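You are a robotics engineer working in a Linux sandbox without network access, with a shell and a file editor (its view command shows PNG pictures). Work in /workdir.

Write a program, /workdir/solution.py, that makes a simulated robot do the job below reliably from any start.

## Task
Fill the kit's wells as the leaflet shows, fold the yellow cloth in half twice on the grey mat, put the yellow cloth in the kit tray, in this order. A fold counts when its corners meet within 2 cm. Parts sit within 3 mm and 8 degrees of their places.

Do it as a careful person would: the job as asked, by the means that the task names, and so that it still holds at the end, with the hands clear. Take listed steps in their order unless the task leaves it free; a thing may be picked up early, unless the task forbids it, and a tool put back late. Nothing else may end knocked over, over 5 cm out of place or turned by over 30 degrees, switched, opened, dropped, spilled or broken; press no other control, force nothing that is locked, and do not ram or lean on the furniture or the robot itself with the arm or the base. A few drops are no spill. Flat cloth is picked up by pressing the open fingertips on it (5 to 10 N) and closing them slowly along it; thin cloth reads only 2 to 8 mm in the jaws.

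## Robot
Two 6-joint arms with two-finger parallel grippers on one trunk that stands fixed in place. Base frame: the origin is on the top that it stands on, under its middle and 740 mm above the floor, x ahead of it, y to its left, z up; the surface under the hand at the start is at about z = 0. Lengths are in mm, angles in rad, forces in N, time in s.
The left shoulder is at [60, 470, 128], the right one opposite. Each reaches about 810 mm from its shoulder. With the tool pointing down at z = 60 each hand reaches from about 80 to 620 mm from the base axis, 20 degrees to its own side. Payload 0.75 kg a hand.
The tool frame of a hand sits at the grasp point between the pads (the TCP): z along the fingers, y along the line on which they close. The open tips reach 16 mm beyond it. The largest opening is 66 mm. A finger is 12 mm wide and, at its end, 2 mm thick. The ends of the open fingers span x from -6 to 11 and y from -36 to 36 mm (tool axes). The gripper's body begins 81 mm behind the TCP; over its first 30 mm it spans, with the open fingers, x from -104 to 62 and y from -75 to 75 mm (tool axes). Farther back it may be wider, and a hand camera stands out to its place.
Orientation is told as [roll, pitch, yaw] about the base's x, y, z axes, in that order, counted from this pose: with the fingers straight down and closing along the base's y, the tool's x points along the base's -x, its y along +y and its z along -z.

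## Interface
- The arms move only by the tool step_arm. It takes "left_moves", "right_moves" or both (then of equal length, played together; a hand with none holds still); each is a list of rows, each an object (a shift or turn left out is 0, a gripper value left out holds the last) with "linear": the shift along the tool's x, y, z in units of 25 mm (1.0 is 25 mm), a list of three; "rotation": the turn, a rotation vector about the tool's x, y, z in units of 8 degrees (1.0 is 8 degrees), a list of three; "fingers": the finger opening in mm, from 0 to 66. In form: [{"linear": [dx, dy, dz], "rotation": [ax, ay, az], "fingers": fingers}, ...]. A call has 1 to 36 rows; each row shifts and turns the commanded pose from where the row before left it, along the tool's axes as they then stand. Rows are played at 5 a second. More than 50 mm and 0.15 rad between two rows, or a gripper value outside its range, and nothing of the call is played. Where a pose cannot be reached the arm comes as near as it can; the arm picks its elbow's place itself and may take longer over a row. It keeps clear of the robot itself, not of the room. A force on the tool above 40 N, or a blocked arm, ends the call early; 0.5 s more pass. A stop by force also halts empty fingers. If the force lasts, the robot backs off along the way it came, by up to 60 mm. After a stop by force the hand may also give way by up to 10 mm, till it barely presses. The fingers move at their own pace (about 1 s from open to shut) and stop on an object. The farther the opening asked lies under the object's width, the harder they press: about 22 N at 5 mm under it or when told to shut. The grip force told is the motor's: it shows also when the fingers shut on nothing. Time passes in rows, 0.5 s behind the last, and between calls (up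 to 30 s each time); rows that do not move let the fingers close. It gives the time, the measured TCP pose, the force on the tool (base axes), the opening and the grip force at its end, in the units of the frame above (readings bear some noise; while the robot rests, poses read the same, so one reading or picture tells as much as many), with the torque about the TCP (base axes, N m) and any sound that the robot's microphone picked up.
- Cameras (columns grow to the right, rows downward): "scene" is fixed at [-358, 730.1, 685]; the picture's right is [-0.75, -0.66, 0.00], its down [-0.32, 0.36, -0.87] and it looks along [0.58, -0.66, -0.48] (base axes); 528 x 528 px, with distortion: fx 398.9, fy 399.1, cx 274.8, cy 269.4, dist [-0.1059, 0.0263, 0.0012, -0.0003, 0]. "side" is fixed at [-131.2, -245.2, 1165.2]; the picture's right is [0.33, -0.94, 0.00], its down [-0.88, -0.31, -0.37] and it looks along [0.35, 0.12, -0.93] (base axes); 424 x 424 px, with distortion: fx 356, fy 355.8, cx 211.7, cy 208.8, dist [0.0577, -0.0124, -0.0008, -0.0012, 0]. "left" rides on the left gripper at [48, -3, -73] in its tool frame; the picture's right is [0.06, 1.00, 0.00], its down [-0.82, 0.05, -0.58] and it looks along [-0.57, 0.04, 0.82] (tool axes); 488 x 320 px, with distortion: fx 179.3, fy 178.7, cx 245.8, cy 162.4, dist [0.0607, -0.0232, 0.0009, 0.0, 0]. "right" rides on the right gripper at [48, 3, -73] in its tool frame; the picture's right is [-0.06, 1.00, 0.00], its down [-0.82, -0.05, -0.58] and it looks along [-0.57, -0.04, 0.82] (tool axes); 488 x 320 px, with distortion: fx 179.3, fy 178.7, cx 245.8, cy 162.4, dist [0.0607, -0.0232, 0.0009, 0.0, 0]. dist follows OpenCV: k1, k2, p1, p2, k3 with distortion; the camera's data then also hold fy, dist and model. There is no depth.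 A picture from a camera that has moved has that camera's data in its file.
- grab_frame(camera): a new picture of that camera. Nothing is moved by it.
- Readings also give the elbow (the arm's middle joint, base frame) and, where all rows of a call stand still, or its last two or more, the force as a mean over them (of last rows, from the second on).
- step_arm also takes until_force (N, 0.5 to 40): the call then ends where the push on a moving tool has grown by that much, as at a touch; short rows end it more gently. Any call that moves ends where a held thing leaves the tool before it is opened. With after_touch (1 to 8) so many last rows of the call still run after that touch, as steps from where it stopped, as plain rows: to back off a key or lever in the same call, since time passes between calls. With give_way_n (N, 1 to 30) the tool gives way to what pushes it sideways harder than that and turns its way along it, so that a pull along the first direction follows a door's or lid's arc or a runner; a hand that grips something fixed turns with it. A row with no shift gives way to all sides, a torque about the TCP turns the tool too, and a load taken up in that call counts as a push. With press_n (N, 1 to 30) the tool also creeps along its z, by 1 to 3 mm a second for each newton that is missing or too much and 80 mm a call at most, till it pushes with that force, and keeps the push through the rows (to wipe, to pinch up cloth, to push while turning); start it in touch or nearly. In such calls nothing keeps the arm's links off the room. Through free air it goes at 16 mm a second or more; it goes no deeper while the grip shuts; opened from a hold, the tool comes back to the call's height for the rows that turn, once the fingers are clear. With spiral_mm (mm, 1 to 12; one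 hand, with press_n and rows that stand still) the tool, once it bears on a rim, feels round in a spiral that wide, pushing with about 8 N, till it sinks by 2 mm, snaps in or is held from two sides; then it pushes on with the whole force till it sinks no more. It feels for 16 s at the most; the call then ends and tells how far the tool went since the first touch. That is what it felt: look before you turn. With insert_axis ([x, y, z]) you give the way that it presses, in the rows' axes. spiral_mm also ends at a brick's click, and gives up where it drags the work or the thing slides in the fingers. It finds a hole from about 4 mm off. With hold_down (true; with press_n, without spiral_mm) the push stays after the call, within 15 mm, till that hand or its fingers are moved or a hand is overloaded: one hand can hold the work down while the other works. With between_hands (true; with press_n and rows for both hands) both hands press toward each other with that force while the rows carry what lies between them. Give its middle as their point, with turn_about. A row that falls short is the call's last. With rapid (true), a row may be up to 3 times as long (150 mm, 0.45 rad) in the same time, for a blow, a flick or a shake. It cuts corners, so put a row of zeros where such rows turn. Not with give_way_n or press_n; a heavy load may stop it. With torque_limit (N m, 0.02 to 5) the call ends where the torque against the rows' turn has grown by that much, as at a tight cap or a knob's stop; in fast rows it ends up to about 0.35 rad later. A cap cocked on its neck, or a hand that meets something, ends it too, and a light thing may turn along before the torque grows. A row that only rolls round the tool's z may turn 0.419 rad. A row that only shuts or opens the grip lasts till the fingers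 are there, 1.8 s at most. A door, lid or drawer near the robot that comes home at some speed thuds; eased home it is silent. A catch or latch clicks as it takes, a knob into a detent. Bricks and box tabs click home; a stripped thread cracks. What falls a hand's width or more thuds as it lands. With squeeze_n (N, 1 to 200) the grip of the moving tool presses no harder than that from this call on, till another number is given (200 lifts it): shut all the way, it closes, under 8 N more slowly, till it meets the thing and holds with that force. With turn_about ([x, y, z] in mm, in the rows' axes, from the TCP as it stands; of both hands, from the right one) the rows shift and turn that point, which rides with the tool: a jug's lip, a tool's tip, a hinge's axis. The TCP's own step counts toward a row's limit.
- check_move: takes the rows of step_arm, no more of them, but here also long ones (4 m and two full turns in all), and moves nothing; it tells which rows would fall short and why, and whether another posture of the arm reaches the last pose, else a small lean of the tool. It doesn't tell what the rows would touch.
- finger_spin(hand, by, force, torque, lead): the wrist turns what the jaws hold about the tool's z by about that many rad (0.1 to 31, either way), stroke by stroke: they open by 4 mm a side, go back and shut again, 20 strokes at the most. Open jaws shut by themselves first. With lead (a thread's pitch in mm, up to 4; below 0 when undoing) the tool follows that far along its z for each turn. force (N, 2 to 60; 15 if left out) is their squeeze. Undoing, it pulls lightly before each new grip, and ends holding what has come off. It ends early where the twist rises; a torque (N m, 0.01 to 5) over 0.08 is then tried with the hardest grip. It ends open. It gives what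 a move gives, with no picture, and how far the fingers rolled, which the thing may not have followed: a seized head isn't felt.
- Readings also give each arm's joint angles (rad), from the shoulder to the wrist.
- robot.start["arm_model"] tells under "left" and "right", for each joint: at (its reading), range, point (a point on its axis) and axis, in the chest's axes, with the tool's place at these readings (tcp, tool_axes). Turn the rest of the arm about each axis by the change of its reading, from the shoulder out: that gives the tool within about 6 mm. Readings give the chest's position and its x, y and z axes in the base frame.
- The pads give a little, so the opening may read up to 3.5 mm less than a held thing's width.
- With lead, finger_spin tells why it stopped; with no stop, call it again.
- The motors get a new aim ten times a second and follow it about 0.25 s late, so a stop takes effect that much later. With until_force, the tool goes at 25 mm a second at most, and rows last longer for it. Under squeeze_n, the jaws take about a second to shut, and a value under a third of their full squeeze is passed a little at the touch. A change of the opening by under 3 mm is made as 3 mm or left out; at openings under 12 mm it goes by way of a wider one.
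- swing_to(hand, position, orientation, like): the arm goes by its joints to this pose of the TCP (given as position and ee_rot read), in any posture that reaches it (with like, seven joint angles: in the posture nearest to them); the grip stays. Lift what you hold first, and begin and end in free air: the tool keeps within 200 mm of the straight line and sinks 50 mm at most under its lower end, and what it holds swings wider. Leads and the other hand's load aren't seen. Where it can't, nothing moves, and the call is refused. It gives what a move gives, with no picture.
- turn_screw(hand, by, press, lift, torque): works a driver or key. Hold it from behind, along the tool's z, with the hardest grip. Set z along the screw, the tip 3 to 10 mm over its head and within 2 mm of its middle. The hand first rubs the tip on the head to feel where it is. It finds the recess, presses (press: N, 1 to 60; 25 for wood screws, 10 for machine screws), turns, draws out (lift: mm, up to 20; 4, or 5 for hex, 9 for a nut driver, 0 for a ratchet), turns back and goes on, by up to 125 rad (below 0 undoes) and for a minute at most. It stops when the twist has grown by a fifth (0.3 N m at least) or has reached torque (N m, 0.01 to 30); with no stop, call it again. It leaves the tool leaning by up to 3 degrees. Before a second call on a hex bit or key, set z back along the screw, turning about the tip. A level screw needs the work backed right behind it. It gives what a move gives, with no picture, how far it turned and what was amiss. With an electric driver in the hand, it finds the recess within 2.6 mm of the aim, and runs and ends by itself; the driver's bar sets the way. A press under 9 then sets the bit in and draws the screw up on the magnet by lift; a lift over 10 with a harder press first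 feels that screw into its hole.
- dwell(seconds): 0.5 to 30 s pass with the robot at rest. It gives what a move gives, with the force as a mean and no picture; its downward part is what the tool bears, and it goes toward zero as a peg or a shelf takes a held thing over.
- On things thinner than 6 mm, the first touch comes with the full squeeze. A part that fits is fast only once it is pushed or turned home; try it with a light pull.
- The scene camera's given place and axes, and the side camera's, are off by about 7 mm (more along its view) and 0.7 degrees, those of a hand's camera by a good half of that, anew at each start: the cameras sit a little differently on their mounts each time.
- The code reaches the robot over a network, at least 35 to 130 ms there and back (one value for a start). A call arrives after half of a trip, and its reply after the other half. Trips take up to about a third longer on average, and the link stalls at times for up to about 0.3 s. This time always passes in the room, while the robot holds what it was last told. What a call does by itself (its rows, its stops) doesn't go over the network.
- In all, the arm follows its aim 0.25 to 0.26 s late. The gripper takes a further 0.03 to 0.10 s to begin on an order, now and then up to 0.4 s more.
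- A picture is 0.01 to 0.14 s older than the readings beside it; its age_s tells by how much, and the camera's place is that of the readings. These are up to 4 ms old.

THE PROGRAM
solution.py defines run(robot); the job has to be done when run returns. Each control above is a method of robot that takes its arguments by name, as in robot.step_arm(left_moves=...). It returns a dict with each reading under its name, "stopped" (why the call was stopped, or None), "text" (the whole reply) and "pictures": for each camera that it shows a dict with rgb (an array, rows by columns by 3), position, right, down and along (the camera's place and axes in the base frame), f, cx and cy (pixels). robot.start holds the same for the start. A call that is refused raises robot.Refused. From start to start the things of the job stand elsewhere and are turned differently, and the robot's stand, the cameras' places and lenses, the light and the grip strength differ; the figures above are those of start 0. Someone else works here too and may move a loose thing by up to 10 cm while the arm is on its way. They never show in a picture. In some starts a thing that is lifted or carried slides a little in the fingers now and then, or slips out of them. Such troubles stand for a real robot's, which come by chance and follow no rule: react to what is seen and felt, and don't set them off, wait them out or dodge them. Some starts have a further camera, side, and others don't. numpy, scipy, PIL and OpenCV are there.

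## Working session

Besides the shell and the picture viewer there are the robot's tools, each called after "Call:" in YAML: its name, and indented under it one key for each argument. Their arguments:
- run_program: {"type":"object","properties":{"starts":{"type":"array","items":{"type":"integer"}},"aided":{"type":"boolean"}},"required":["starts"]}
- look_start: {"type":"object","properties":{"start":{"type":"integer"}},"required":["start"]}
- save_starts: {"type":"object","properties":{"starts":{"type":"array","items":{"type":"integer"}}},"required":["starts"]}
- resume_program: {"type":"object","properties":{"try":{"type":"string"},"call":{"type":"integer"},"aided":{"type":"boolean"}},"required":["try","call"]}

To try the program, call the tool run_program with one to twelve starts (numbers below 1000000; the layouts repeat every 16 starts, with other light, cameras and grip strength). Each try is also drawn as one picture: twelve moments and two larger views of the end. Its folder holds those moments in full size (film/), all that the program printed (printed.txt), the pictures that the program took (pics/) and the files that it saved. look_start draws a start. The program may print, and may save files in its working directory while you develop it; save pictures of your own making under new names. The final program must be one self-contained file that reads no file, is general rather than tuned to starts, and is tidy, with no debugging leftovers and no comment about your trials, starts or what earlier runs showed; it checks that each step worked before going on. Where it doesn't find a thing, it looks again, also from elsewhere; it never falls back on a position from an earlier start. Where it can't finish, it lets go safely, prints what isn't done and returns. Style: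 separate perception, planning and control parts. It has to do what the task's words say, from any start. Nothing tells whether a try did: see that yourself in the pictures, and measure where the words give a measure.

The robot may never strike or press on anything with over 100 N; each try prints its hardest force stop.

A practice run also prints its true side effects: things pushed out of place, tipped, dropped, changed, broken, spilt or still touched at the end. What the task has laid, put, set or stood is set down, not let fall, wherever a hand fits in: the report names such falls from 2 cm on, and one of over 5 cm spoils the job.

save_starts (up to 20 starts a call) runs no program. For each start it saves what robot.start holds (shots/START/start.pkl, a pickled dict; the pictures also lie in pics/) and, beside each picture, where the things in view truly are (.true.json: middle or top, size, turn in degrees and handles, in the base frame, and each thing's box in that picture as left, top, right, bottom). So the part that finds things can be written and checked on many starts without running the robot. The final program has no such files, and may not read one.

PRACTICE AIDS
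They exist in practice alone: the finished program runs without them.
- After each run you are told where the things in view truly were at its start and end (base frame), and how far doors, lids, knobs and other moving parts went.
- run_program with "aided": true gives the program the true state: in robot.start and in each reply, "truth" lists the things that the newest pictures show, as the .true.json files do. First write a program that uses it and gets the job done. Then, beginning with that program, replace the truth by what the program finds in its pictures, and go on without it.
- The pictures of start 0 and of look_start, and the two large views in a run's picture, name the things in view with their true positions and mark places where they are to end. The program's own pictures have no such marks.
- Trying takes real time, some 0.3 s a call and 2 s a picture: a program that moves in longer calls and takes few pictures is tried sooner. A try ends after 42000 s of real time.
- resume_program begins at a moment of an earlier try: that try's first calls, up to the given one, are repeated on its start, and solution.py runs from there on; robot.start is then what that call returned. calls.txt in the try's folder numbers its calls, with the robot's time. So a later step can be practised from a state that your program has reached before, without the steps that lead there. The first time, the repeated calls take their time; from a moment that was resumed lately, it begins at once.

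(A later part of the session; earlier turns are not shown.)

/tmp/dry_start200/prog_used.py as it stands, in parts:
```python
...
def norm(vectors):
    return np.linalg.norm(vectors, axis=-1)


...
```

```bash
cd /workdir && cat src/65_grips.py src/60_control.py
```

```text
class Grips:
    """The hands as they drag, pinch, carry and release the cloth."""

    def __init__(self, driver, scene):
        self.driver, self.scene, self.hands = driver, scene, driver.hands

    def park(self, name):
        """Takes a hand out of the other's way; that one gives way first if it has to."""
        try:
            if norm(self.hands[name].goal.p - PARKS[name].p) > 30:
                self.driver.swing(self.scene, name, PARKS[name], FULL_GAP)
        except Hindered:
            for each in (OTHER[name], name):
                self.driver.swing(self.scene, each, PARKS[each], FULL_GAP)

    def approach(self, sweeps):
        """Brings the hands above their first stops."""
        if "right" not in sweeps:
            self.park("right")
        elif norm((self.hands["left"].goal.p - sweeps["right"].poses[0].p)[:2]) < 300:
            self.park("left")
        for name in sorted(sweeps, reverse=True):
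            self.driver.swing(self.scene, name, sweeps[name].poses[0].shifted(HOVER * Z), sweeps[name].gap)

    def hover(self, sweeps, height):
        goals = {name: sweep.poses[0].shifted(height * Z) for name, sweep in sweeps.items()}
        if any(norm(self.hands[name].goal.p - goal.p) > 1 for name, goal in goals.items()) and self.driver.move(goals, speed=120):
            raise Hindered("a hand met something")

    def set_down(self, sweeps, tolerance, force):
        """Presses the fingertips on the cloth with a force; with none, they just stand at their height."""
        above = {name: sweep.poses[0].shifted(12 * Z) for name, sweep in sweeps.items()}
        self.hover(sweeps, 32)
        for name in sweeps:
            self.hands[name].accept()
        if self.driver.move(above, speed=50):
            raise Hindered("a hand met something")
        self.driver.settle(above, tolerance=tolerance, tries=4, upright=0 if force else 1)
        self.driver.move({name: sweep.poses[0] for name, sweep in sweeps.items()}, speed=25)
        LOG("touch", *[f"{name[0]} {(sweep.poses[0].inverse()(self.hands[name].pose(TIP)) - TIP) * [1, -sweep.side, -1]}" for name, sweep in sweeps.items()])
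        if force:
            self.driver.press(sweeps, force)
        else:
            self.driver.settle({name: sweep.poses[0] for name, sweep in sweeps.items()}, tolerance=1.6, upright=1.6)
            LOG("stands", *[f"{name[0]} {self.hands[name].pose(TIP) - sweep.poses[0](TIP)}" for name, sweep in sweeps.items()])

    def drag(self, move):
        """Draws the cloth along under the fingertips."""
        self.set_down(move.sweeps, 3.0, move.force)
        self.driver.move({name: sweep.poses[1] for name, sweep in move.sweeps.items()}, speed=60)
        self.driver.relax()
        self.lift(move.sweeps)

    def lay(self, move):
        """Grasps the cloth, takes it through the stops and lets go."""
        if move.kind == "second fold":
            self.pinch_in_turn(move.sweeps, move.force)
        elif move.kind == "stow":
            self.clasp(move.sweeps, move.force)
        elif move.force:
            self.pinch(move.sweeps, move.force)
        else:
            self.skim(move.sweeps, np.inf if move.kind == "peel" else 3.55)
        SNAP(move.kind + " pinch")
        self.carry(move.sweeps, slice(1, move.summit + 1))
        SNAP(move.kind + " hang")
        self.carry(move.sweeps, slice(move.summit + 1, None))
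        self.driver.settle({name: sweep.poses[-1] for name, sweep in move.sweeps.items()}, tolerance=1.5, tries=2, upright=1)
        SNAP(move.kind + " land")
        self.let_go(move.sweeps, PACKET_DRAW if move.kind == "second fold" else DRAW_OFF)
        SNAP(move.kind + " left")

    def pinch(self, sweeps, force):
        """Presses the open fingertips on the cloth and shuts them along it."""
        self.set_down(sweeps, 1.0, force)
        self.driver.shut_slowly(sweeps)
        self.check_hold(sweeps)

    def skim(self, sweeps, thickest):
        """Shuts the fingers a little lower each time till they have a good hold, which so is on the top layer alone."""
        self.set_down(sweeps, 1.0, 0)
        names = list(sweeps)
        while names:
            self.driver.shut_slowly(names)
            LOG("skim", *[f"{name[0]} z {self.hands[name].pose(hand_points(8))[:, 2].min():.1f} gap {self.hands[name].gap}" for name in names])
            names = [name for name in names if self.hands[name].gap < 1.75 and self.hands[name].goal(TIP)[2] > -2.5]
            if names:
                self.driver.grip({name: sweeps[name].gap for name in names})
                self.driver.move({name: self.hands[name].goal.shifted(-Z) for name in names}, speed=20)
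        self.check_hold(sweeps)
        if max(self.hands[name].gap for name in sweeps) > thickest:
            raise Hindered("a hand has caught more than the top layer")

    def pinch_in_turn(self, sweeps, force):
        """Pinches the closed edge and draws it on, so that the table's drag arches both layers up to the open edge, and shuts on them there."""
        right, left = sweeps["right"], sweeps["left"]
        self.hover(sweeps, 45)
        self.pinch({"right": right}, force)
        raised = right.poses[0].shifted(ARCH_HEIGHTS["right"] * Z)
        self.driver.move({"right": [raised, right.poses[1]], "left": [self.hands["left"].goal, left.poses[1].shifted(40 * Z)]}, 40, {"left": ARCH_GAP})
        SNAP("tent")
        self.driver.move({"left": left.poses[1]}, speed=50)
        self.driver.settle({"left": left.poses[1]}, tolerance=1.5, tries=2, upright=1)
        SNAP("tent down")
        self.driver.shut_slowly(["left"])
        self.check_hold(sweeps)

    def clasp(self, sweeps, force):
        """Slides the outer finger along the table under a fold that lies before the inner one, and shuts on it."""
        self.set_down(sweeps, 1.2, 0)
        self.driver.press(sweeps, force, thickness=0)
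        SNAP("clasp down")
        self.driver.slide_fingers({name: sweep.side for name, sweep in sweeps.items()}, 0)
        self.driver.await_shut(sweeps)
        self.check_hold(sweeps)

    def check_hold(self, names):
        self.driver.relax()
        LOG("pinched", *[f"{name[0]} {round(self.hands[name].force[2])}N gap {self.hands[name].gap}" for name in names])
        if min(self.hands[name].gap for name in names) < 0.7:
            raise Hindered("a hand has missed the cloth")

    def carry(self, sweeps, stops):
        """Takes the hands through some of their stops together, to the end even if the cloth slips from one."""
        routes = {name: sweep.poses[stops] for name, sweep in sweeps.items()}
        for _ in range(4):
            if not self.driver.move(routes, speed=105):
                return
            passed = min(np.argmin([norm(pose.p - self.hands[name].pose.p) for pose in route]) for name, route in routes.items())
            routes = {name: route[passed:] for name, route in routes.items()}

    def let_go(self, sweeps, draw):
        """Opens the hands a little and draws them on by some way, so that the pinched ridge leans or falls over as a fold."""
        self.driver.grip({name: self.hands[name].gap + RELEASE_GAP for name in sweeps})
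        self.driver.move({name: self.hands[name].goal.shifted(3 * Z - draw * sweep.side * unit(sweep.poses[-1].R[:, 1] * [1, 1, 0]))
                          for name, sweep in sweeps.items()}, speed=60)
        self.lift(sweeps)

    def give_up(self, sweeps):
        """Smooths out what the hands have pinched, and leaves them clear of it."""
        self.driver.relax()
        holding = [name for name in sweeps if self.hands[name].holds]
        if holding:
            self.driver.slide_fingers(dict.fromkeys(holding, 0), max(sweep.gap for sweep in sweeps.values()) + 4)
        self.lift(sweeps)

    def lift(self, names):
        self.driver.move({name: self.hands[name].goal.shifted(70 * Z) for name in names}, speed=80)


# ======================================================================================
# Control: moving the hands
# ======================================================================================

ROW_SHIFT, ROW_TURN, MOST_ROWS = 25.0, 8 * DEG, 36
OTHER = {"left": "right", "right": "left"}
OUT_OF_REACH = "out of reach"
PARKS = {"left": tool_pose([300, 400, 230], -60 * DEG), "right": tool_pose([260, -330, 230], 45 * DEG)}


class Hand:
    """One arm as it is driven: where it is, and what it has been told.

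    The joints stop short of their aim by their friction and hang below it by the arm's weight, so
    the pose that is commanded leads the wanted one by both.
    """

    PLAY = np.array([4.5, 8, 8, 0.5, 1, 5]) * 1e-3
    GIVE = np.array([0, 2.2, 3.2, 13, 13, 0]) * 1e-6

    def __init__(self, name, start):
        self.name = name
        self.arm = Arm(start["arm_model"][name], np.array(start["chest position"]))
        self.take(start)
        self.arm.mount = self.read.inverse() * View(start["pictures"][name]).read_pose
        self.command = self.read
        self.lead, self.bias = np.zeros(6), np.zeros(6)
        self.aim, self.push = self.joints, 0.0

    def take(self, reply):
        roll, pitch, yaw = reply[self.name + "_ee_rot"]
        self.read = tool_pose(reply[self.name + "_position"], yaw, pitch, roll)
        self.joints = self.arm.read_joints(self.read)
        self.gap, self.squeezes = reply[self.name + "_finger_gap"], reply[self.name + "_gripper_force"] > 1.5
        self.holds = self.squeezes and self.gap > 0.7
        self.force = np.array(reply[self.name + "_wrist_force"])

    @property
    def pose(self):
        """Where the tool truly is."""
        return self.arm.true_pose(self.joints)

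    @property
    def goal(self):
        """Where the tool was last meant to be."""
        return self.arm.true_pose(self.aim)

    @property
    def surfaces(self):
        return self.arm.surfaces(self.joints, hand_points(self.gap))

    def sag(self, q):
        return np.array([0, 0.002 + 0.018 * self.arm.levers(q)[0], 0.010, 0, 0, 0])

    def give(self, q):
        """How far the joints give way to the force with which the fingertips are to push on the table."""
        if not self.push:
            return 0
        heights = np.array([self.arm.read_pose(q + step)(TIP)[2] for step in 1e-3 * np.eye(6)]) - self.arm.read_pose(q)(TIP)[2]
        return self.GIVE * self.push * heights * 1e3

    def row_to(self, q):
        """The row that brings the joints from their last aim to q, or as far toward it as a row can."""
        self.lead = np.clip(self.lead + 5 * (q - self.aim), -self.PLAY, self.PLAY)
        self.aim = q
        step = self.command.inverse() * self.arm.read_pose(self.arm.within_reach(q + self.lead + self.bias - self.sag(q) - self.give(q)))
        shift, turn = step.p, rotation_vector(step.R)
        share = 1 / max(norm(shift) / 49.5, norm(turn) / 0.148, 1)
        self.command = self.command * Pose(share * shift, rotation(share * turn))
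        return {"linear": (share * shift / ROW_SHIFT).tolist(), "rotation": (share * turn / ROW_TURN).tolist()}

    def restart(self, command):
        """Goes on from where the joints are, the robot's commanded pose being this one."""
        self.command, self.aim = command, self.joints
        self.lead, self.bias = np.zeros(6), np.zeros(6)

    def go_on(self):
        """Goes on after the robot has made the pose in which it rests its commanded one."""
        self.command, self.aim, self.bias = self.read, self.joints, self.sag(self.joints)

    def accept(self):
        """Takes the place where the joints have come to rest as their aim, without moving them."""
        self.bias = self.arm.read_joints(self.command) - self.joints - self.lead + self.sag(self.joints)
        self.aim = self.joints


class Driver:
    """Plays paths of true tool poses on the robot and takes pictures."""

    def __init__(self, robot):
        self.robot = robot
        self.hands = {name: Hand(name, robot.start) for name in ("left", "right")}
        self.arms = {name: hand.arm for name, hand in self.hands.items()}

    def take(self, reply):
        for hand in self.hands.values():
            hand.take(reply)
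        return reply

    def look(self, camera):
        view = View(self.robot.grab_frame(camera=camera)["pictures"][camera])
        if camera in self.hands:
            hand = self.hands[camera]
            view.hand, view.gap = camera, hand.gap
            view.joints = hand.arm.read_joints(view.read_pose * hand.arm.mount.inverse())
            view.pose = hand.arm.true_pose(view.joints) * hand.arm.true_mount()
            view.hide_fingers(hand.arm.true_mount())
            view.hide_small(self.hands[OTHER[camera]].surfaces[0], 16)
        return view

    def synchronise(self, name):
        """Makes the commanded pose known again, by a swing to where the hand is."""
        hand = self.hands[name]
        hand.restart(hand.arm.read_pose(hand.arm.within_reach(hand.joints - hand.sag(hand.joints))))
        angles = Rotation.from_matrix(hand.command.R @ POINTING_DOWN).as_euler("xyz")
        with contextlib.suppress(self.robot.Refused):
            self.take(self.robot.swing_to(hand=name, position=hand.command.p.tolist(), orientation=angles.tolist()))

    def play(self, paths, gaps=None, **options):
        """Plays lists of joint angles, one for each row, and gives why that was stopped, if it was.

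        gaps gives a hand's opening, or a list of openings for the rows.
        """
        count = max(len(path) for path in paths.values())
        for first in range(0, count, MOST_ROWS):
            moves, commanded = {}, {}
            for name, path in paths.items():
                hand, rows = self.hands[name], []
                commanded[name] = [hand.command]
                for index in range(first, min(first + MOST_ROWS, count)):
                    rows.append(hand.row_to(path[min(index, len(path) - 1)]))
                    commanded[name].append(hand.command)
                    if gaps and name in gaps:
                        openings = np.atleast_1d(gaps[name])
                        rows[-1]["fingers"] = float(np.clip(openings[min(index, len(openings) - 1)], 0, FULL_GAP))
                moves[name + "_moves"] = rows
            reply = self.take(self.robot.step_arm(**moves, **options))
            stopped = reply["stopped"]
            if stopped:
                for name in paths:
                    hand = self.hands[name]
                    if "on the row's line" in stopped:
                        hand.restart(nearest_on_path(commanded[name], hand.read.p))
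                    else:
                        hand.go_on()
                return stopped
            short = [name for name in paths if any(key.startswith(name + " hand out of reach") for key in reply)]
            for name in short:
                LOG("SHORT", [v for k, v in reply.items() if "out of reach" in k])
                self.synchronise(name)
            if short:
                return OUT_OF_REACH
        return None

    def move(self, routes, speed=200.0, gaps=None, rest=0, **options):
        """Moves hands together along straight lines through poses, and waits rest rows."""
        routes = {name: [self.hands[name].goal] + (route if isinstance(route, list) else [route]) for name, route in routes.items()}
        paths = joint_paths(self.arms, routes, speed)
        return self.play({name: path + path[-1:] * rest for name, path in paths.items()}, gaps, **options)

    def swing(self, scene, name, pose, gap):
        """Takes a hand that stands free to a pose, keeping clear of all things and of the other arm."""
        hand = self.hands[name]
        for _ in range(3):
            rows = free_swing(hand.arm, scene, hand.aim, hand.arm.joints(pose), hand_points(max(gap, hand.gap)), self.hands[OTHER[name]].surfaces)
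            if self.play({name: rows}, {name: gap}) in (None, OUT_OF_REACH):
                return
            self.move({name: hand.goal.shifted(25 * Z)}, speed=60)
        raise Hindered("a hand met something")

    def settle(self, goals, point=TIP, tolerance=0.6, tries=3, upright=0.3):
        """Corrects hands that stand free near their goals till a point of the tool is within tolerance; its height counts by upright."""
        for _ in range(tries):
            off = {}
            for name, goal in goals.items():
                self.hands[name].accept()
                miss = self.hands[name].pose(point) - goal(point)
                if norm(miss * [1, 1, upright]) > tolerance:
                    off[name] = goal if upright else goal.shifted(np.clip(miss[2], -3, 3) * Z)
            if not off:
                return
            self.move(off, speed=20)

    def grip(self, gaps, **options):
        """Opens or shuts fingers where the hands stand."""
        self.take(self.robot.step_arm(**{name + "_moves": [{"fingers": float(gap)}] for name, gap in gaps.items()}, **options))

    def shut_slowly(self, names):
        """Shuts hands in small steps where they stand."""
        first = max(self.hands[name].gap for name in names)
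        rows = [{"fingers": float(gap)} for gap in np.r_[np.linspace(first, 13, 2 + int(first / 7))[1:], 0, 0]]
        if self.take(self.robot.step_arm(**{name + "_moves": rows for name in names}))["stopped"]:
            for name in names:
                self.hands[name].go_on()
            self.slide_fingers(dict.fromkeys(names, 0), 0)
        self.await_shut(names)

    def await_shut(self, names):
        """Waits till fingers that were told to shut have come to press."""
        for _ in range(3):
            if not all(self.hands[name].squeezes for name in names):
                LOG("awaits", [self.hands[name].gap for name in names])
                self.take(self.robot.dwell(seconds=0.5))

    def slide_fingers(self, sides, gap, **options):
        """Opens or shuts hands slowly, moving each so that its finger on one side (1 or -1, along y) stays put, or rises to keep the other up."""
        hands = {name: self.hands[name] for name in sides}
        starts = {name: (hand.goal, hand.gap) for name, hand in hands.items()}

        def pose_at(name, opening):
            start, first = starts[name]
            shift = sides[name] * (first - opening) / 2 * start.R[:, 1]
            return start.shifted(shift + max(-2 * shift[2], 0) * (opening > first) * Z)

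        for _ in range(4):
            ends = {name: np.maximum([hand.gap, gap], 13) for name, hand in hands.items()}
            count = 2 + int(max(np.ptp(pair) for pair in ends.values()) / 5.5)
            openings = {name: np.r_[np.linspace(*ends[name], count)[int(hand.gap > 13):], gap, gap] for name, hand in hands.items()}
            paths = {name: [hand.arm.joints(pose_at(name, opening)) for opening in openings[name]] for name, hand in hands.items()}
            if not self.play(paths, openings, **options):
                return

    def press(self, names, force, thickness=3):
        """Pushes fingertips down with a force that have just been set on the table, or on cloth of up to some thickness."""
        for name in names:
            hand = self.hands[name]
            hand.aim, hand.push = hand.arm.joints(hand.goal.shifted(np.clip(hand.pose(TIP)[2] - 1, 0, thickness) * Z)), force
        self.play({name: [self.hands[name].aim] * 2 for name in names})

    def relax(self):
        for hand in self.hands.values():
            hand.push = 0.0

    def retire(self):
        """Sets down what the hands hold, opens them and takes them clear of all things."""
        self.relax()
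        for name, hand in self.hands.items():
            self.synchronise(name)
            if hand.holds:
                self.move({name: hand.goal.shifted(-hand.goal(TIP)[2] * Z)}, speed=22, until_force=6)
                self.grip({name: min(hand.gap + 15, FULL_GAP)})
            self.move({name: hand.goal.shifted(max(150 - hand.goal.p[2], 0) * Z)}, speed=80)


class Worker:
    """Moves one hand about among the things on the table."""

    def __init__(self, driver, scene, name):
        self.driver, self.scene, self.name = driver, scene, name
        self.hand = driver.hands[name]
        self.load = np.zeros((0, 3))

    def move(self, route, gap=None, **options):
        return self.driver.move({self.name: route}, gaps=None if gap is None else {self.name: gap}, **options)

    def travel(self, goal, gap=None, without=()):
        """Brings the hand over all things to the goal, or as near above it as there is room."""
        body = np.r_[hand_points(gap or self.hand.gap), hand_points(self.hand.gap), self.load]
        route = route_over(self.hand.arm, self.scene, self.hand.goal, goal, body, 14, without)
        if route[0].p[2] > self.hand.goal.p[2] + 3:
            self.move(route[0], speed=120)
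        return self.move(route[1:], gap)

    def look_round(self, spots, gap=None, without=()):
        """Views of these spots of the table, each from two sides and from above all parts."""
        views = []
        for spot in spots:
            for pose in lookouts(self.hand.arm, spot):
                self.travel(pose, gap, without)
                views.append(self.driver.look(self.name))
        return views
```

```bash
cd /workdir && cat src/80_job.py src/82_kit.py; cat dev/final.py dev/job.py
```

```text
# ======================================================================================
# The job: getting to know the table
# ======================================================================================

# Poses from which the hands look the table over, high above all on it: x, y, z, yaw and pitch in degrees.
SURVEY = [{"left": (270, 300, 300, -30, 10), "right": (230, -270, 300, 0, 15)},
          {"left": (340, 330, 240, 10, 20), "right": (330, -400, 250, -10, 20)},
          {"left": (290, 260, 190, -50, -10), "right": (330, -330, 200, 55, 10)},
          {"left": (240, 230, 260, -90, 5), "right": (230, -290, 165, 90, 5)},
          {"left": (250, 240, 170, -150, 10), "right": (250, -170, 165, 115, 15)},
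          {"left": (290, 200, 190, -115, -15), "right": (270, -100, 230, 60, 10)},
          {"left": (280, 70, 170, -95, -10), "right": (230, -230, 165, 30, 15)},
          {"left": (170, 70, 200, -60, -5), "right": (190, -300, 190, -15, -15)}]


def look_over(driver, rise):
    """Takes both hands through the survey's poses, raised by rise; gives their views and sets their cameras' mounts by them."""
    for name, arm in driver.arms.items():
        arm.errors = np.zeros_like(arm.errors)
        driver.synchronise(name)
    driver.move({name: Pose(at_height(hand.pose.p - 30 * X, max(hand.pose.p[2], 280)), hand.pose.R) for name, hand in driver.hands.items()},
                gaps=dict.fromkeys(driver.hands, FULL_GAP))
    views, mounts = [], {name: [] for name in driver.hands}
    for stop in SURVEY:
        driver.move({name: tool_pose(spot[:3] + rise * Z, spot[3] * DEG, spot[4] * DEG) for name, spot in stop.items()}, rest=1)
        for name in stop:
            views.append(driver.look(name))
            mounts[name].append(driver.hands[name].read.inverse() * views[-1].read_pose)
    for name, arm in driver.arms.items():
        arm.mount = Pose(np.mean([m.p for m in mounts[name]], 0), Rotation.from_matrix([m.R for m in mounts[name]]).mean().as_matrix())
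    for view in views:
        arm = driver.arms[view.hand]
        view.joints = arm.read_joints(view.read_pose * arm.mount.inverse())
    return views


def survey(driver):
    """Finds the things on the table and calibrates the arms on them; gives the scene and a rough outline of the cloth."""
    for rise in (0, 25, 50):
        views = look_over(driver, rise)
        scene = calibrate(driver.arms, views)
        if scene:
            found = {part: search_part(views, part, scene) for part in PARTS}
            LOG("parts", [pose and pose.p for pose in found.values()])
            scene.parts = {part: pose for part, pose in found.items() if pose}
            return scene, Outline(views, scene, scene.mat.p, 500, 4)
    raise Unfinished("the mat and the tray can't be made out")


# ======================================================================================
# The job: filling the wells
# ======================================================================================

class Kit(Worker):
    """Puts the parts into their wells with the right hand."""

    def __init__(self, driver, scene):
        super().__init__(driver, scene, "right")

    def fill(self):
        self.driver.move({"left": PARKS["left"]})
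        for part in PARTS:
            if part not in self.scene.parts:
                self.find(part, [])
        for part in PARTS:
            self.put_in(part)
        self.travel(PARKS["right"], FULL_GAP)

    def put_in(self, part):
        for _ in range(7):
            grasp, seat = plan_transfer(self.hand.arm, self.scene, part)
            hold = self.pick(part, grasp)
            if hold:
                origin, grasp = self.scene.parts[part], self.hand.goal
                try:
                    self.insert(part, hold, self.scene.tray.inverse() * seat)
                    self.scene.seated.append(part)
                    return
                except Hindered as reason:
                    LOG("HINDERED", part.name, reason, self.hand.gap)
                    if self.hand.holds:
                        self.put_back(part, grasp)
                        self.scene.parts[part] = origin
            self.find(part, [at_height(self.scene.parts.pop(part).p, 0)])
        raise Unfinished(f"the {part.name} doesn't go into its well")

    def find(self, part, likely):
        """Looks for a part at the likely spots, then all over the table."""
        self.load = np.zeros((0, 3))
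        self.move(Pose(at_height(self.hand.goal.p, max(self.hand.goal.p[2], 140)), self.hand.goal.R), speed=120)
        views = []
        for spots in filter(len, (likely, SEARCH_SPOTS[:2], SEARCH_SPOTS[2:])):
            views += self.look_round(spots, FULL_GAP)
            pose = search_part(views, part, self.scene)
            LOG("again", part.name, pose and pose.p)
            if pose:
                self.scene.parts[part] = pose
                return self.check_tray()
        raise Unfinished(f"the {part.name} isn't found standing anywhere")

    def check_tray(self):
        """Looks whether the tray is where it was, and else finds it anew."""
        self.travel(PARKS["right"], FULL_GAP)
        views, known = [self.driver.look("right")], self.scene.tray
        tray = fit_tray([without_parts(views[0], self.scene)], known)
        if tray and norm(tray.p - known.p) < 4:
            return
        self.driver.swing(self.scene, "left", PARKS["left"], FULL_GAP)
        for spots in ([known.p], SEARCH_SPOTS[:3], SEARCH_SPOTS[3:]):
            views += self.look_round(spots, FULL_GAP)
            guess = find_tray(views)
            tray = fit_tray(sorted(views, key=lambda view: norm(view.pose.p - guess.p))[:3], guess, spread=15)
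            if tray:
                self.scene.set_tray(tray)
                return self.travel(PARKS["right"], FULL_GAP)
        raise Unfinished("the tray can't be found")

    def aim_at(self, part, grasp):
        """Looks at the part, and gives the grasp moved to where it stands; None if it is gone."""
        pose = fit_resting_part([self.driver.look("right")], part, self.scene.parts[part])
        if pose is None:
            return None
        shift, self.scene.parts[part] = pose.p - self.scene.parts[part].p, pose
        LOG("aim", part.name, shift)
        return grasp.shifted(shift)

    def pick(self, part, grasp):
        """Grasps a standing part; gives its pose in the tool frame, or None."""
        self.travel(grasp.shifted((part.height - part.grip_height + 20) * Z), open_gap(part))
        grasp = self.aim_at(part, grasp)
        if grasp is None:
            return None
        self.driver.settle({"right": grasp.shifted((self.hand.goal.p[2] - grasp.p[2]) * Z)}, tolerance=2.5)
        if self.move(grasp, speed=70):
            return None
        grasp = self.aim_at(part, grasp)
        if grasp is None:
            return None
        self.driver.settle({"right": grasp}, tolerance=1.1)
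        hold = self.hand.pose.inverse() * Pose(self.scene.parts[part].p, rotation(grasp.facing * Z))
        self.driver.grip({"right": 0})
        LOG("gripped", self.hand.gap, hold(part.grip_height * Z))
        if abs(self.hand.gap + 3 - 2 * part.radius_at(part.grip_height)) > 9:
            self.driver.grip({"right": open_gap(part)})
            return None
        return hold.shifted(-hold(part.grip_height * Z)[1] * Y)

    def put_back(self, part, grasp):
        """Stands the held part where it was taken, feeling for the table since it may have slid in the fingers."""
        slide = (part.height - part.grip_height) * Z
        if norm((self.hand.goal.p - grasp.p)[:2]) > 25:
            self.load = np.r_[self.load, self.load - slide @ grasp.R]
            self.travel(grasp.shifted(slide), without=[part])
        for _ in range(2):
            self.move(grasp, speed=22, until_force=6)
        self.driver.grip({"right": open_gap(part)})

    def insert(self, part, hold, seat):
        """Carries the held part to its seat, given in the tray's frame, and lets go there."""
        scene, hand = self.scene, self.hand
        above = seat.shifted((FOAM_TOP + 13 - TRAY_FLOOR) * Z)
        lookout = above.shifted(-66 * X * (part.mark == "black"))
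        self.load = hold(part.rings(np.linspace(0, part.height, 6)))
        route = lowest_route(hand.arm, scene, hand.goal.shifted(8 * Z), scene.tray * above * hold.inverse(),
                             np.r_[hand_points(hand.gap), self.load], 10, [part])
        stopped = self.move(route[0], speed=60) or self.move(route[1:] + [scene.tray * lookout * hold.inverse()], speed=130)
        for _ in range(8):
            scene.parts[part] = hand.pose * hold
            if stopped not in (None, OUT_OF_REACH) or not hand.holds:
                raise Hindered("the part has slipped or met something")
            hold = self.line_up(part, hold, above)
            self.lower(scene.tray * seat * hold.inverse())
            foot = (scene.tray * seat).inverse()((hand.pose * hold).p)
            LOG("down", foot, hand.force, hand.gap)
            if foot[2] < 11:
                return self.release(part, scene.tray * seat)
            stopped = self.move([scene.tray * pose * hold.inverse() for pose in (above, lookout)], speed=40)
        raise Hindered("the part jams")

    def line_up(self, part, hold, above):
        """Measures the held part and the tray, and sets the part's foot over its well; gives how it is held."""
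        view = self.driver.look("right")
        seen = fit_held_part(view, part, self.hand.pose, hold)
        if seen is None:
            raise Hindered("the part isn't seen in the fingers")
        LOG("held", seen.p - hold.p, rotation_vector(seen.R @ hold.R.T) / DEG, self.hand.gap)
        self.scene.parts[part] = self.hand.pose * seen
        tray = fit_tray([without_parts(view, self.scene)], self.scene.tray)
        if tray is None:
            raise Hindered("the tray isn't where it was")
        self.scene.set_tray(tray)
        goal = tray * above * seen.inverse()
        if norm(goal.p - self.hand.pose.p) > 4:
            self.move(goal, speed=70)
        self.driver.settle({"right": goal}, seen.p, 1.2, 2)
        LOG("lined", self.hand.pose(seen.p) - goal(seen.p))
        return seen

    def lower(self, seated):
        """Lowers the held part into its well, in steps that are each aimed anew till it is at the rim."""
        rim = FOAM_TOP - TRAY_FLOOR
        for height in (rim + 8, rim + 4):
            self.hand.accept()
            self.move(seated.shifted(height * Z), speed=20)
        self.hand.accept()
        self.move([seated.shifted((rim + 1) * Z), seated.shifted(-6 * Z)], speed=22, until_force=5)

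    def release(self, part, seat):
        """Lets go of a part in its well, and looks whether it stands there."""
        self.driver.grip({"right": release_gap(part)})
        self.load = np.zeros((0, 3))
        self.scene.parts[part] = seat
        self.move(self.hand.goal.shifted((part.height - part.grip_height + 22) * Z), speed=100)
        if not (is_seen_at([self.driver.look("right")], part, seat) or is_seen_at(self.look_round([at_height(seat.p, 0)], FULL_GAP), part, seat)):
            raise Hindered("the part isn't seen in its well")
"""builds /workdir/final.py from src/, without the logging; reports names that are undefined or unused"""
import ast,glob,re,builtins,collections
text=''.join(open(f).read() for f in sorted(glob.glob('/workdir/src/*.py')))
lines=text.split('\n'); drop=set()
for n in ast.walk(ast.parse(text)):
    if isinstance(n,ast.Expr) and isinstance(n.value,ast.Call) and getattr(n.value.func,'id','') in ('LOG','SNAP','LOOKED'):
        drop|=set(range(n.lineno-1,n.end_lineno))
text='\n'.join(l for i,l in enumerate(lines) if i not in drop); lines=text.split('\n')
for n in ast.walk(ast.parse(text)):
    if isinstance(n,ast.ExceptHandler) and n.name and not any(getattr(m,'id','')==n.name for m in ast.walk(n)):
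        lines[n.lineno-1]=lines[n.lineno-1].replace(' as '+n.name,'')
text='\n'.join(lines).rstrip('\n')+'\n'
assert not re.search(r'\b(LOG|SNAP|LOOKED|WHICH|truth|open\()',text)
open('/workdir/final.py','w').write(text)
tree=ast.parse(text); loads=collections.Counter(); stores=set()
for n in ast.walk(tree):
    if isinstance(n,ast.Name): loads.update([n.id]) if isinstance(n.ctx,ast.Load) else stores.add(n.id)
    elif isinstance(n,ast.Attribute): loads.update([n.attr]) if isinstance(n.ctx,ast.Load) else stores.add(n.attr)
    elif isinstance(n,(ast.FunctionDef,ast.ClassDef)): stores.add(n.name)
    elif isinstance(n,ast.arg): stores.add(n.arg)
    elif isinstance(n,ast.alias): stores.add(n.asname or n.name)
    elif isinstance(n,ast.ExceptHandler) and n.name: stores.add(n.name)
names={n.id for n in ast.walk(tree) if isinstance(n,ast.Name) and isinstance(n.ctx,ast.Load)}
print('undefined',sorted(names-stores-set(dir(builtins))))
print('unused',sorted(s for s in stores if s not in loads and not s.startswith('_')))
for f in ast.walk(tree):
    if isinstance(f,ast.FunctionDef):
        own={n.id for n in ast.walk(f) if isinstance(n,ast.Name) and isinstance(n.ctx,ast.Store)}|{a.arg for a in f.args.args}
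        un=own-{n.id for n in ast.walk(f) if isinstance(n,ast.Name) and isinstance(n.ctx,ast.Load)}-{'_','self'}
        if un: print('  local unused',f.name,un)
print(len(lines),'lines, longest',max(map(len,lines)))
"""the whole job under the harness: logs the truth beside what the program sees"""
import os,re
from harness import *
from prog import *
START=int(re.search(r'start(\d+)',os.getcwd()).group(1)) if 'start' in os.getcwd() else 0
def ints(a): return np.round(a).astype(int).tolist()
class TimeUp(BaseException): pass
def apart(r):
    C=r.corners(); return np.sort(norm(C[:,None]-C)[np.triu_indices(4,1)])
def hooks(r,cap=1e9,after=None):
    """after(r,cloth) runs after each look"""
    r.keep.update(looks=[],snaps=[]); survey0=P.survey; make0=P.Cloth.make; r.move=r.made=None
    def survey(d):
        scene,o=survey0(d); tc=r.truth['kit tray']['centre']; r.off=scene.tray*placed(tc[0],tc[1],0).inverse(); r.d=d
        r.keep.update(arms=d.arms,scene=scene,off=r.off); return scene,o
    def make(c,move): r.move=move; make0(c,move); r.made=move
    def which(c):
        dist=norm((r.off(r.corners())-c.tip)[:,:2]); return f'c{dist.argmin()}@{dist.min():.0f} m{c.merit:.2f}'
    def looked(c,n):
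        idx=[i for i,x in enumerate(r.calls) if x['name']=='grab_frame'][-n]; C=r.off(r.corners()); t=r.truth['yellow cloth']; s,sk,st=c.outline.shape()
        m=r.made; r.made=None; kind=m.kind if m else 'none'; r.keep['looks'].append((kind,idx,len(r.calls)))
        seen=('| seen',round(c.outline.area/900),ints(s),round(sk/DEG,1),round(st,1),'ok' if c.outline.has_form(c.form) else 'not')
        if kind in ('first fold','second fold','smooth','stow'):
            end,way=(np.mean([s.poses[i](TIP) for s in m.sweeps.values()],0) for i in (-1,-2)); laid=placed(*end[:2],bearing(end-way))
            r.say('RESULT',kind,'pairs',ints(apart(r)),'C',ints(laid.inverse()(C)),t['top_z'],*seen)
        else: r.say('LOOK',kind,n,ints(C),ints(apart(r)),t['lies_open'],t['top_z'],*seen)
        if after: after(r,c,kind)
        if r.time>cap and (c.form==0 or c.spoilt): raise TimeUp
    def snap(tag):
        m=r.move; sw=m.sweeps
        if not (tag in ('second fold pinch','clasp down','smooth pinch','stow pinch','smooth land') or (tag.endswith('pinch') and not m.force)): return
        n0=len(r.calls); [r.d.look(n) for n in (min(sw),'scene')]; r.keep['snaps'].append((tag,n0,len(r.calls))); C=r.off(r.corners())
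        if m.kind=='second fold':
            a,b=(sw[n].poses[1 if tag.endswith(('tent','down','sunk','pinch')) else -1](TIP) for n in ('left','right')); f=line_across(a,b)[0]
        elif m.kind in ('smooth','stow'):
            p=r.d.hands['right'].pose; f=placed(*p(TIP)[:2],bearing(-sw['right'].side*p.R[:,1]))
        else: f=Pose()
        r.say(tag,ints(f.inverse()(C)),[ints(f.inverse()(r.d.hands[n].pose(TIP))) for n in sorted(sw)],[r.d.hands[n].gap for n in sorted(sw)],r.truth['yellow cloth']['top_z'])
    P.survey,P.Cloth.make,P.WHICH,P.LOOKED,P.SNAP=survey,make,which,looked,snap
def job(cap=1e9,after=None,before=None):
    def body(r):
        hooks(r,cap,after)
        if before: before(r)
        P.print=lambda *a: (r.say('PRINT',*a),print(*a))
        try: P.run(r)
        except TimeUp: r.say('time up')
    return harnessed(body)
```

```bash
cd /workdir && cat > dev/accept.py <<'EOF'
import re,glob,sys,ast
import numpy as np
rows={'second fold':[], 'stow':[]}
for run in sys.argv[1:]:
    for f in sorted(glob.glob(f'runs/{run}_start*/log.txt')):
        for l in open(f):
            m=re.search(r"RESULT (second fold|stow) pairs (\[[^]]*\]) C (\[\[.*?\]\]) (\S+) \| seen (\d+) (\[[^]]*\]) (\S+) (\S+) (\w+)",l)
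            if m:
                C=np.array(ast.literal_eval(m[3])); d2=np.linalg.norm((C[:,None]-C)[...,:2],axis=-1).max()
                rows[m[1]].append((max(ast.literal_eval(m[2])),round(d2),f.split('/')[1],int(m[5]),ast.literal_eval(m[6]),float(m[7]),float(m[8]),m[9]))
for k,v in rows.items():
    print(k,len(v))
    for r in sorted(v):
        if r[0]<45: print('  ',*r)
EOF
python3 dev/accept.py 039 040 041 042 043 044 | cut -c1-90
```

```text
second fold 80
   7 4 042_start186 25 [147, 150, 150, 153] 2.8 3.1 ok
   7 5 042_start184 25 [149, 150, 150, 153] 1.4 1.6 ok
   8 8 040_start154 25 [149, 149, 152, 153] 0.6 3.4 ok
   10 5 041_start168 25 [149, 149, 151, 153] 2.0 2.0 ok
   10 6 042_start175 25 [147, 148, 150, 152] 1.9 1.6 ok
   10 9 041_start166 25 [146, 149, 152, 155] 2.1 4.4 ok
   11 7 040_start159 25 [147, 148, 151, 152] 1.8 2.3 ok
   12 10 041_start167 25 [148, 149, 151, 155] 2.0 2.8 ok
   12 12 043_start187 25 [150, 151, 154, 154] 3.0 4.8 ok
   13 13 040_start160 25 [146, 151, 152, 154] 2.5 4.1 ok
   13 13 042_start179 25 [148, 152, 152, 155] 3.5 3.7 ok
   14 13 039_start148 25 [148, 150, 150, 153] 2.3 2.4 ok
   14 13 040_start160 25 [148, 149, 152, 155] 1.9 2.5 ok
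   14 13 041_start168 25 [148, 150, 151, 151] 2.4 3.1 ok
   14 13 043_start189 25 [147, 150, 151, 154] 1.7 3.1 ok
   14 14 040_start162 25 [147, 151, 153, 153] 1.6 2.6 ok
   15 10 041_start174 25 [146, 151, 151, 152] 1.5 3.4 ok
   15 12 043_start195 25 [149, 149, 153, 153] 1.9 10.0 not
   15 14 040_start155 25 [147, 150, 152, 154] 2.4 2.9 ok
   16 15 040_start151 25 [148, 150, 152, 158] 3.4 7.0 ok
   16 15 040_start157 25 [151, 151, 152, 154] 1.6 3.5 ok
   16 15 041_start170 25 [145, 152, 153, 153] 2.9 3.9 ok
   16 15 041_start174 25 [147, 149, 152, 153] 1.7 2.1 ok
   16 15 042_start183 25 [146, 151, 152, 153] 2.4 4.0 ok
   16 15 043_start197 25 [146, 150, 150, 154] 3.3 2.7 ok
   16 15 044_start210 25 [145, 148, 151, 154] 2.8 2.5 ok
   16 16 039_start146 25 [145, 152, 153, 153] 2.1 3.0 ok
   16 16 040_start155 25 [149, 149, 150, 160] 2.4 6.5 not
   16 16 040_start161 25 [146, 151, 152, 152] 2.6 3.2 ok
   16 16 041_start165 25 [148, 149, 152, 152] 1.2 2.3 ok
   16 16 041_start173 25 [148, 149, 151, 152] 2.5 2.8 ok
   16 16 042_start181 25 [148, 151, 153, 153] 1.9 3.2 ok
   16 16 043_start192 26 [144, 154, 157, 159] 5.0 7.8 not
   16 17 040_start151 25 [148, 150, 152, 156] 1.3 4.7 ok
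   17 14 039_start143 25 [146, 150, 151, 154] 2.9 3.5 ok
   17 16 040_start159 25 [147, 150, 151, 155] 3.0 3.0 ok
   17 16 041_start164 26 [147, 151, 154, 158] 3.8 8.6 ok
   17 17 039_start140 25 [148, 152, 152, 155] 1.7 4.9 ok
   17 17 040_start162 25 [146, 149, 152, 152] 2.6 3.9 ok
   18 17 039_start144 24 [144, 149, 150, 151] 4.3 3.9 ok
   18 17 044_start206 25 [148, 149, 151, 154] 1.9 6.5 ok
   18 18 041_start170 25 [146, 149, 150, 153] 3.5 2.9 ok
   18 18 043_start198 25 [148, 148, 152, 156] 1.2 3.6 ok
   19 16 041_start167 25 [147, 150, 151, 152] 2.2 3.4 ok
   19 17 042_start176 25 [147, 149, 151, 152] 1.2 2.9 ok
   19 18 039_start147 25 [150, 151, 151, 156] 2.0 3.7 ok
   19 18 044_start199 26 [148, 153, 156, 163] 3.8 9.3 not
   19 19 043_start188 26 [145, 151, 152, 162] 3.4 7.8 ok
   19 20 039_start141 26 [147, 151, 151, 163] 3.8 8.6 ok
   20 19 040_start158 25 [147, 150, 154, 156] 3.6 5.1 ok
   20 19 042_start177 25 [145, 150, 151, 155] 2.6 5.9 ok
   20 20 039_start150 26 [150, 151, 152, 157] 1.5 6.6 ok
   20 20 040_start156 25 [146, 151, 151, 152] 3.2 3.3 ok
   21 19 042_start182 26 [150, 151, 152, 158] 2.7 7.3 ok
   21 21 039_start149 27 [148, 153, 160, 162] 4.1 11.4 ok
   21 21 040_start156 25 [145, 151, 152, 159] 4.2 8.8 not
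   21 21 043_start193 25 [147, 147, 151, 160] 3.7 6.0 ok
   22 21 042_start185 25 [146, 150, 151, 151] 3.3 3.0 ok
   22 22 040_start158 26 [148, 153, 154, 159] 4.6 12.7 not
   24 20 042_start180 25 [146, 151, 151, 155] 2.0 7.0 ok
   24 23 041_start163 25 [146, 147, 151, 154] 3.0 6.3 ok
   25 24 041_start166 25 [147, 147, 158, 159] 4.4 11.9 ok
   25 25 043_start190 26 [142, 153, 159, 164] 7.2 12.9 not
   26 26 044_start205 26 [149, 151, 152, 166] 4.1 8.6 not
   29 28 042_start179 26 [144, 149, 158, 166] 7.5 12.7 not
   29 29 042_start178 25 [145, 148, 151, 167] 6.7 9.1 not
   32 30 041_start169 25 [147, 151, 151, 151] 2.1 3.8 ok
   36 36 044_start207 26 [148, 149, 152, 166] 3.4 8.6 not
   38 37 041_start171 26 [144, 145, 165, 168] 10.9 17.7 not
   39 38 044_start209 26 [139, 151, 156, 181] 9.4 15.4 not
   41 41 039_start142 25 [145, 150, 153, 159] 4.1 6.9 ok
   42 41 040_start152 26 [143, 145, 169, 177] 12.9 22.8 not
stow 34
   5 2 042_start186 24 [147, 148, 149, 150] 1.4 2.3 ok
   7 5 039_start146 24 [145, 146, 147, 150] 1.4 1.7 ok
   8 7 040_start162 24 [146, 147, 149, 150] 1.7 2.0 ok
   8 7 041_start168 24 [145, 147, 147, 149] 2.0 1.9 ok
   9 3 040_start159 24 [146, 147, 147, 150] 1.4 1.6 ok
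   9 4 042_start175 24 [146, 147, 148, 149] 1.7 1.8 ok
   9 5 039_start144 24 [146, 146, 147, 149] 1.8 2.7 ok
   9 6 041_start167 24 [146, 147, 149, 149] 1.3 1.5 ok
   9 7 039_start148 24 [146, 146, 150, 152] 2.3 2.5 ok
   9 7 041_start170 24 [145, 146, 148, 152] 3.3 2.6 ok
   9 8 041_start174 24 [145, 147, 148, 150] 1.2 1.9 ok
   9 8 042_start179 25 [147, 149, 149, 150] 1.0 2.0 ok
   9 9 040_start160 24 [146, 148, 148, 149] 1.0 2.5 ok
   10 7 042_start183 24 [147, 148, 148, 150] 1.5 2.1 ok
   10 9 040_start159 24 [145, 146, 150, 151] 1.9 2.9 ok
   10 9 041_start165 24 [147, 147, 147, 149] 0.6 1.4 ok
   12 6 042_start185 24 [146, 147, 147, 149] 1.8 2.4 ok
   12 9 042_start176 25 [147, 148, 150, 150] 2.2 2.0 ok
   12 10 039_start147 25 [145, 149, 149, 154] 3.2 2.9 ok
   12 11 042_start180 24 [145, 146, 150, 152] 2.3 4.0 ok
   12 11 042_start181 25 [146, 149, 150, 150] 1.5 2.6 ok
   13 6 039_start143 24 [145, 146, 147, 148] 1.3 2.6 ok
   13 13 042_start177 25 [144, 148, 150, 153] 2.6 3.7 ok
   14 13 039_start150 25 [145, 149, 151, 158] 3.3 4.5 ok
   15 5 041_start174 24 [144, 146, 149, 150] 2.2 2.3 ok
   15 13 042_start182 25 [146, 147, 151, 157] 3.2 3.9 ok
   21 21 042_start184 25 [144, 147, 151, 158] 4.7 9.6 not
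   30 29 041_start173 25 [142, 145, 154, 159] 5.8 11.1 not
   30 30 039_start140 24 [142, 143, 147, 162] 5.2 4.8 ok
   31 31 039_start142 25 [142, 144, 160, 161] 7.2 11.1 ok
   36 36 041_start166 25 [145, 147, 149, 170] 6.9 4.2 not
   39 39 039_start149 26 [141, 147, 163, 170] 8.4 19.5 not
   41 40 039_start141 26 [141, 146, 162, 165] 7.6 14.9 ok
```

```bash
cd /workdir && for s in 204 202 208; do echo == $s; grep -E "RESULT|HINDERED|STOP|LOOK|Trace|PRINT|pinched" runs/044_start$s/log.txt | sed -E 's/\] LOOK ([a-z ]+) [0-9]+ \[\[.*\]\] (\[[^]]*\])/] LOOK \1/' | cut -c1-220; done
```

```text
== 204
[87 136s] LOOK none 0.27 59.0 | seen 24 [78, 158, 198, 200] 36.2 59.5 not
[103 160s] LOOK pull 0.64 32.0 | seen 61 [118, 193, 305, 343] 31.4 71.2 not
[119 184s] LOOK pull 0.88 31.0 | seen 84 [193, 300, 314, 316] 26.1 19.4 not
[130 209s] pinched l 12N gap 4.4 r 6N gap 2.8
[146 236s] LOOK spread near 0.91 21.0 | seen 87 [262, 267, 293, 299] 1.8 14.0 not
[162 257s] LOOK slide away 1.0 15.0 | seen 95 [293, 294, 295, 296] 1.4 11.6 not
[178 276s] LOOK pull 1.0 9.0 | seen 97 [291, 293, 298, 300] 1.4 3.3 ok
[190 303s] pinched r 7N gap 2.3 l 11N gap 5.1
[206 328s] RESULT first fold pairs [3, 5, 295, 296, 298, 299] C [[-134, 144, 2], [-124, -150, 6], [-126, -152, 4], [-130, 147, 1]] 11.0 | seen 50 [150, 150, 299, 300] 0.9 2.8 ok
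[218 356s] pinched r 6N gap 5.2
[223 365s] pinched l -3N gap 0.0 r -2N gap 2.6
[225 370s] HINDERED a hand has missed the cloth
[234 382s] LOOK none 0.44 33.0 | seen 41 [141, 146, 251, 264] 3.8 7.8 not
[253 426s] pinched r -1N gap 2.8 l 4N gap 2.8
[271 458s] LOOK spread near 0.92 25.0 | seen 88 [271, 273, 290, 301] 7.4 8.4 not
== 202
[54 86s] LOOK none 0.23 64.0 | seen 20 [35, 164, 169, 173] 27.0 36.5 not
[70 109s] LOOK pull 0.63 34.0 | seen 60 [168, 207, 310, 326] 40.7 25.3 not
[86 132s] LOOK pull 0.78 32.0 | seen 74 [214, 258, 294, 308] 22.5 20.5 not
[102 152s] LOOK pull 0.81 33.0 | seen 78 [212, 239, 328, 337] 34.5 20.8 not
[118 177s] LOOK pull 0.81 32.0 | seen 77 [224, 269, 293, 315] 23.1 16.6 not
[134 204s] LOOK pull 0.86 24.0 | seen 83 [209, 290, 304, 305] 17.0 8.3 not
[146 234s] pinched r 8N gap 2.1 l 10N gap 3.8
[161 264s] LOOK spread away 0.89 18.0 | seen 85 [236, 289, 291, 297] 11.7 11.1 not
[177 286s] LOOK slide near 0.9 18.0 | seen 87 [234, 291, 295, 305] 14.5 12.6 not
[193 307s] LOOK slide away 0.9 18.0 | seen 87 [242, 292, 293, 297] 10.9 5.7 not
[209 329s] LOOK slide near 0.91 17.0 | seen 87 [237, 292, 293, 308] 14.7 10.1 not
[220 357s] pinched r 6N gap 3.1 l 8N gap 2.1
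[236 387s] LOOK spread away 0.93 26.0 | seen 89 [256, 285, 298, 299] 9.7 12.9 not
[252 408s] LOOK slide near 0.99 15.0 | seen 95 [288, 295, 295, 297] 1.8 8.8 ok
== 208
[115 163s] LOOK none 0.34 63.0 | seen 31 [123, 171, 180, 240] 34.3 54.9 not
[131 186s] LOOK pull 0.81 40.0 | seen 77 [172, 293, 308, 315] 24.7 9.0 not
[147 209s] LOOK pull 0.93 32.0 | seen 88 [249, 279, 302, 302] 18.9 21.9 not
[158 235s] pinched r 6N gap 2.8 l 9N gap 3.2
[174 261s] LOOK spread away 0.89 16.0 | seen 86 [256, 268, 295, 296] 2.0 7.2 not
[190 283s] LOOK slide near 0.97 20.0 | seen 94 [274, 292, 294, 303] 5.8 7.5 not
[206 304s] LOOK slide away 0.96 16.0 | seen 92 [260, 291, 297, 306] 9.2 17.9 not
[222 326s] LOOK slide near 0.99 13.0 | seen 95 [292, 293, 295, 296] 0.3 15.6 not
[238 353s] LOOK pull 1.0 12.0 | seen 96 [293, 293, 295, 297] 1.0 10.2 ok
[252 375s] STOP stopped in row 2 (left hand): the held thing left the tool; the commanded pose is now the measured one
[253 382s] pinched r 8N gap 3.2 l 13N gap 4.4
[268 407s] RESULT first fold pairs [3, 9, 292, 294, 296, 298] C [[-130, 145, 11], [-125, -149, 9], [-122, -153, 1], [-130, 143, 9]] 11.0 | seen 48 [144, 146, 297, 298] 0.9 4.8 ok
[280 432s] pinched r 8N gap 3.2
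[284 441s] pinched l 1N gap 2.0 r -2N gap 2.0
[321 529s] RESULT second fold pairs [37, 119, 140, 145, 176, 203] C [[-147, -46, 2], [-122, -74, 1], [-44, 48, 1], [-130, 129, 7]] 37.0 | seen 32 [135, 149, 189, 265] 36.3 21.3 not
```

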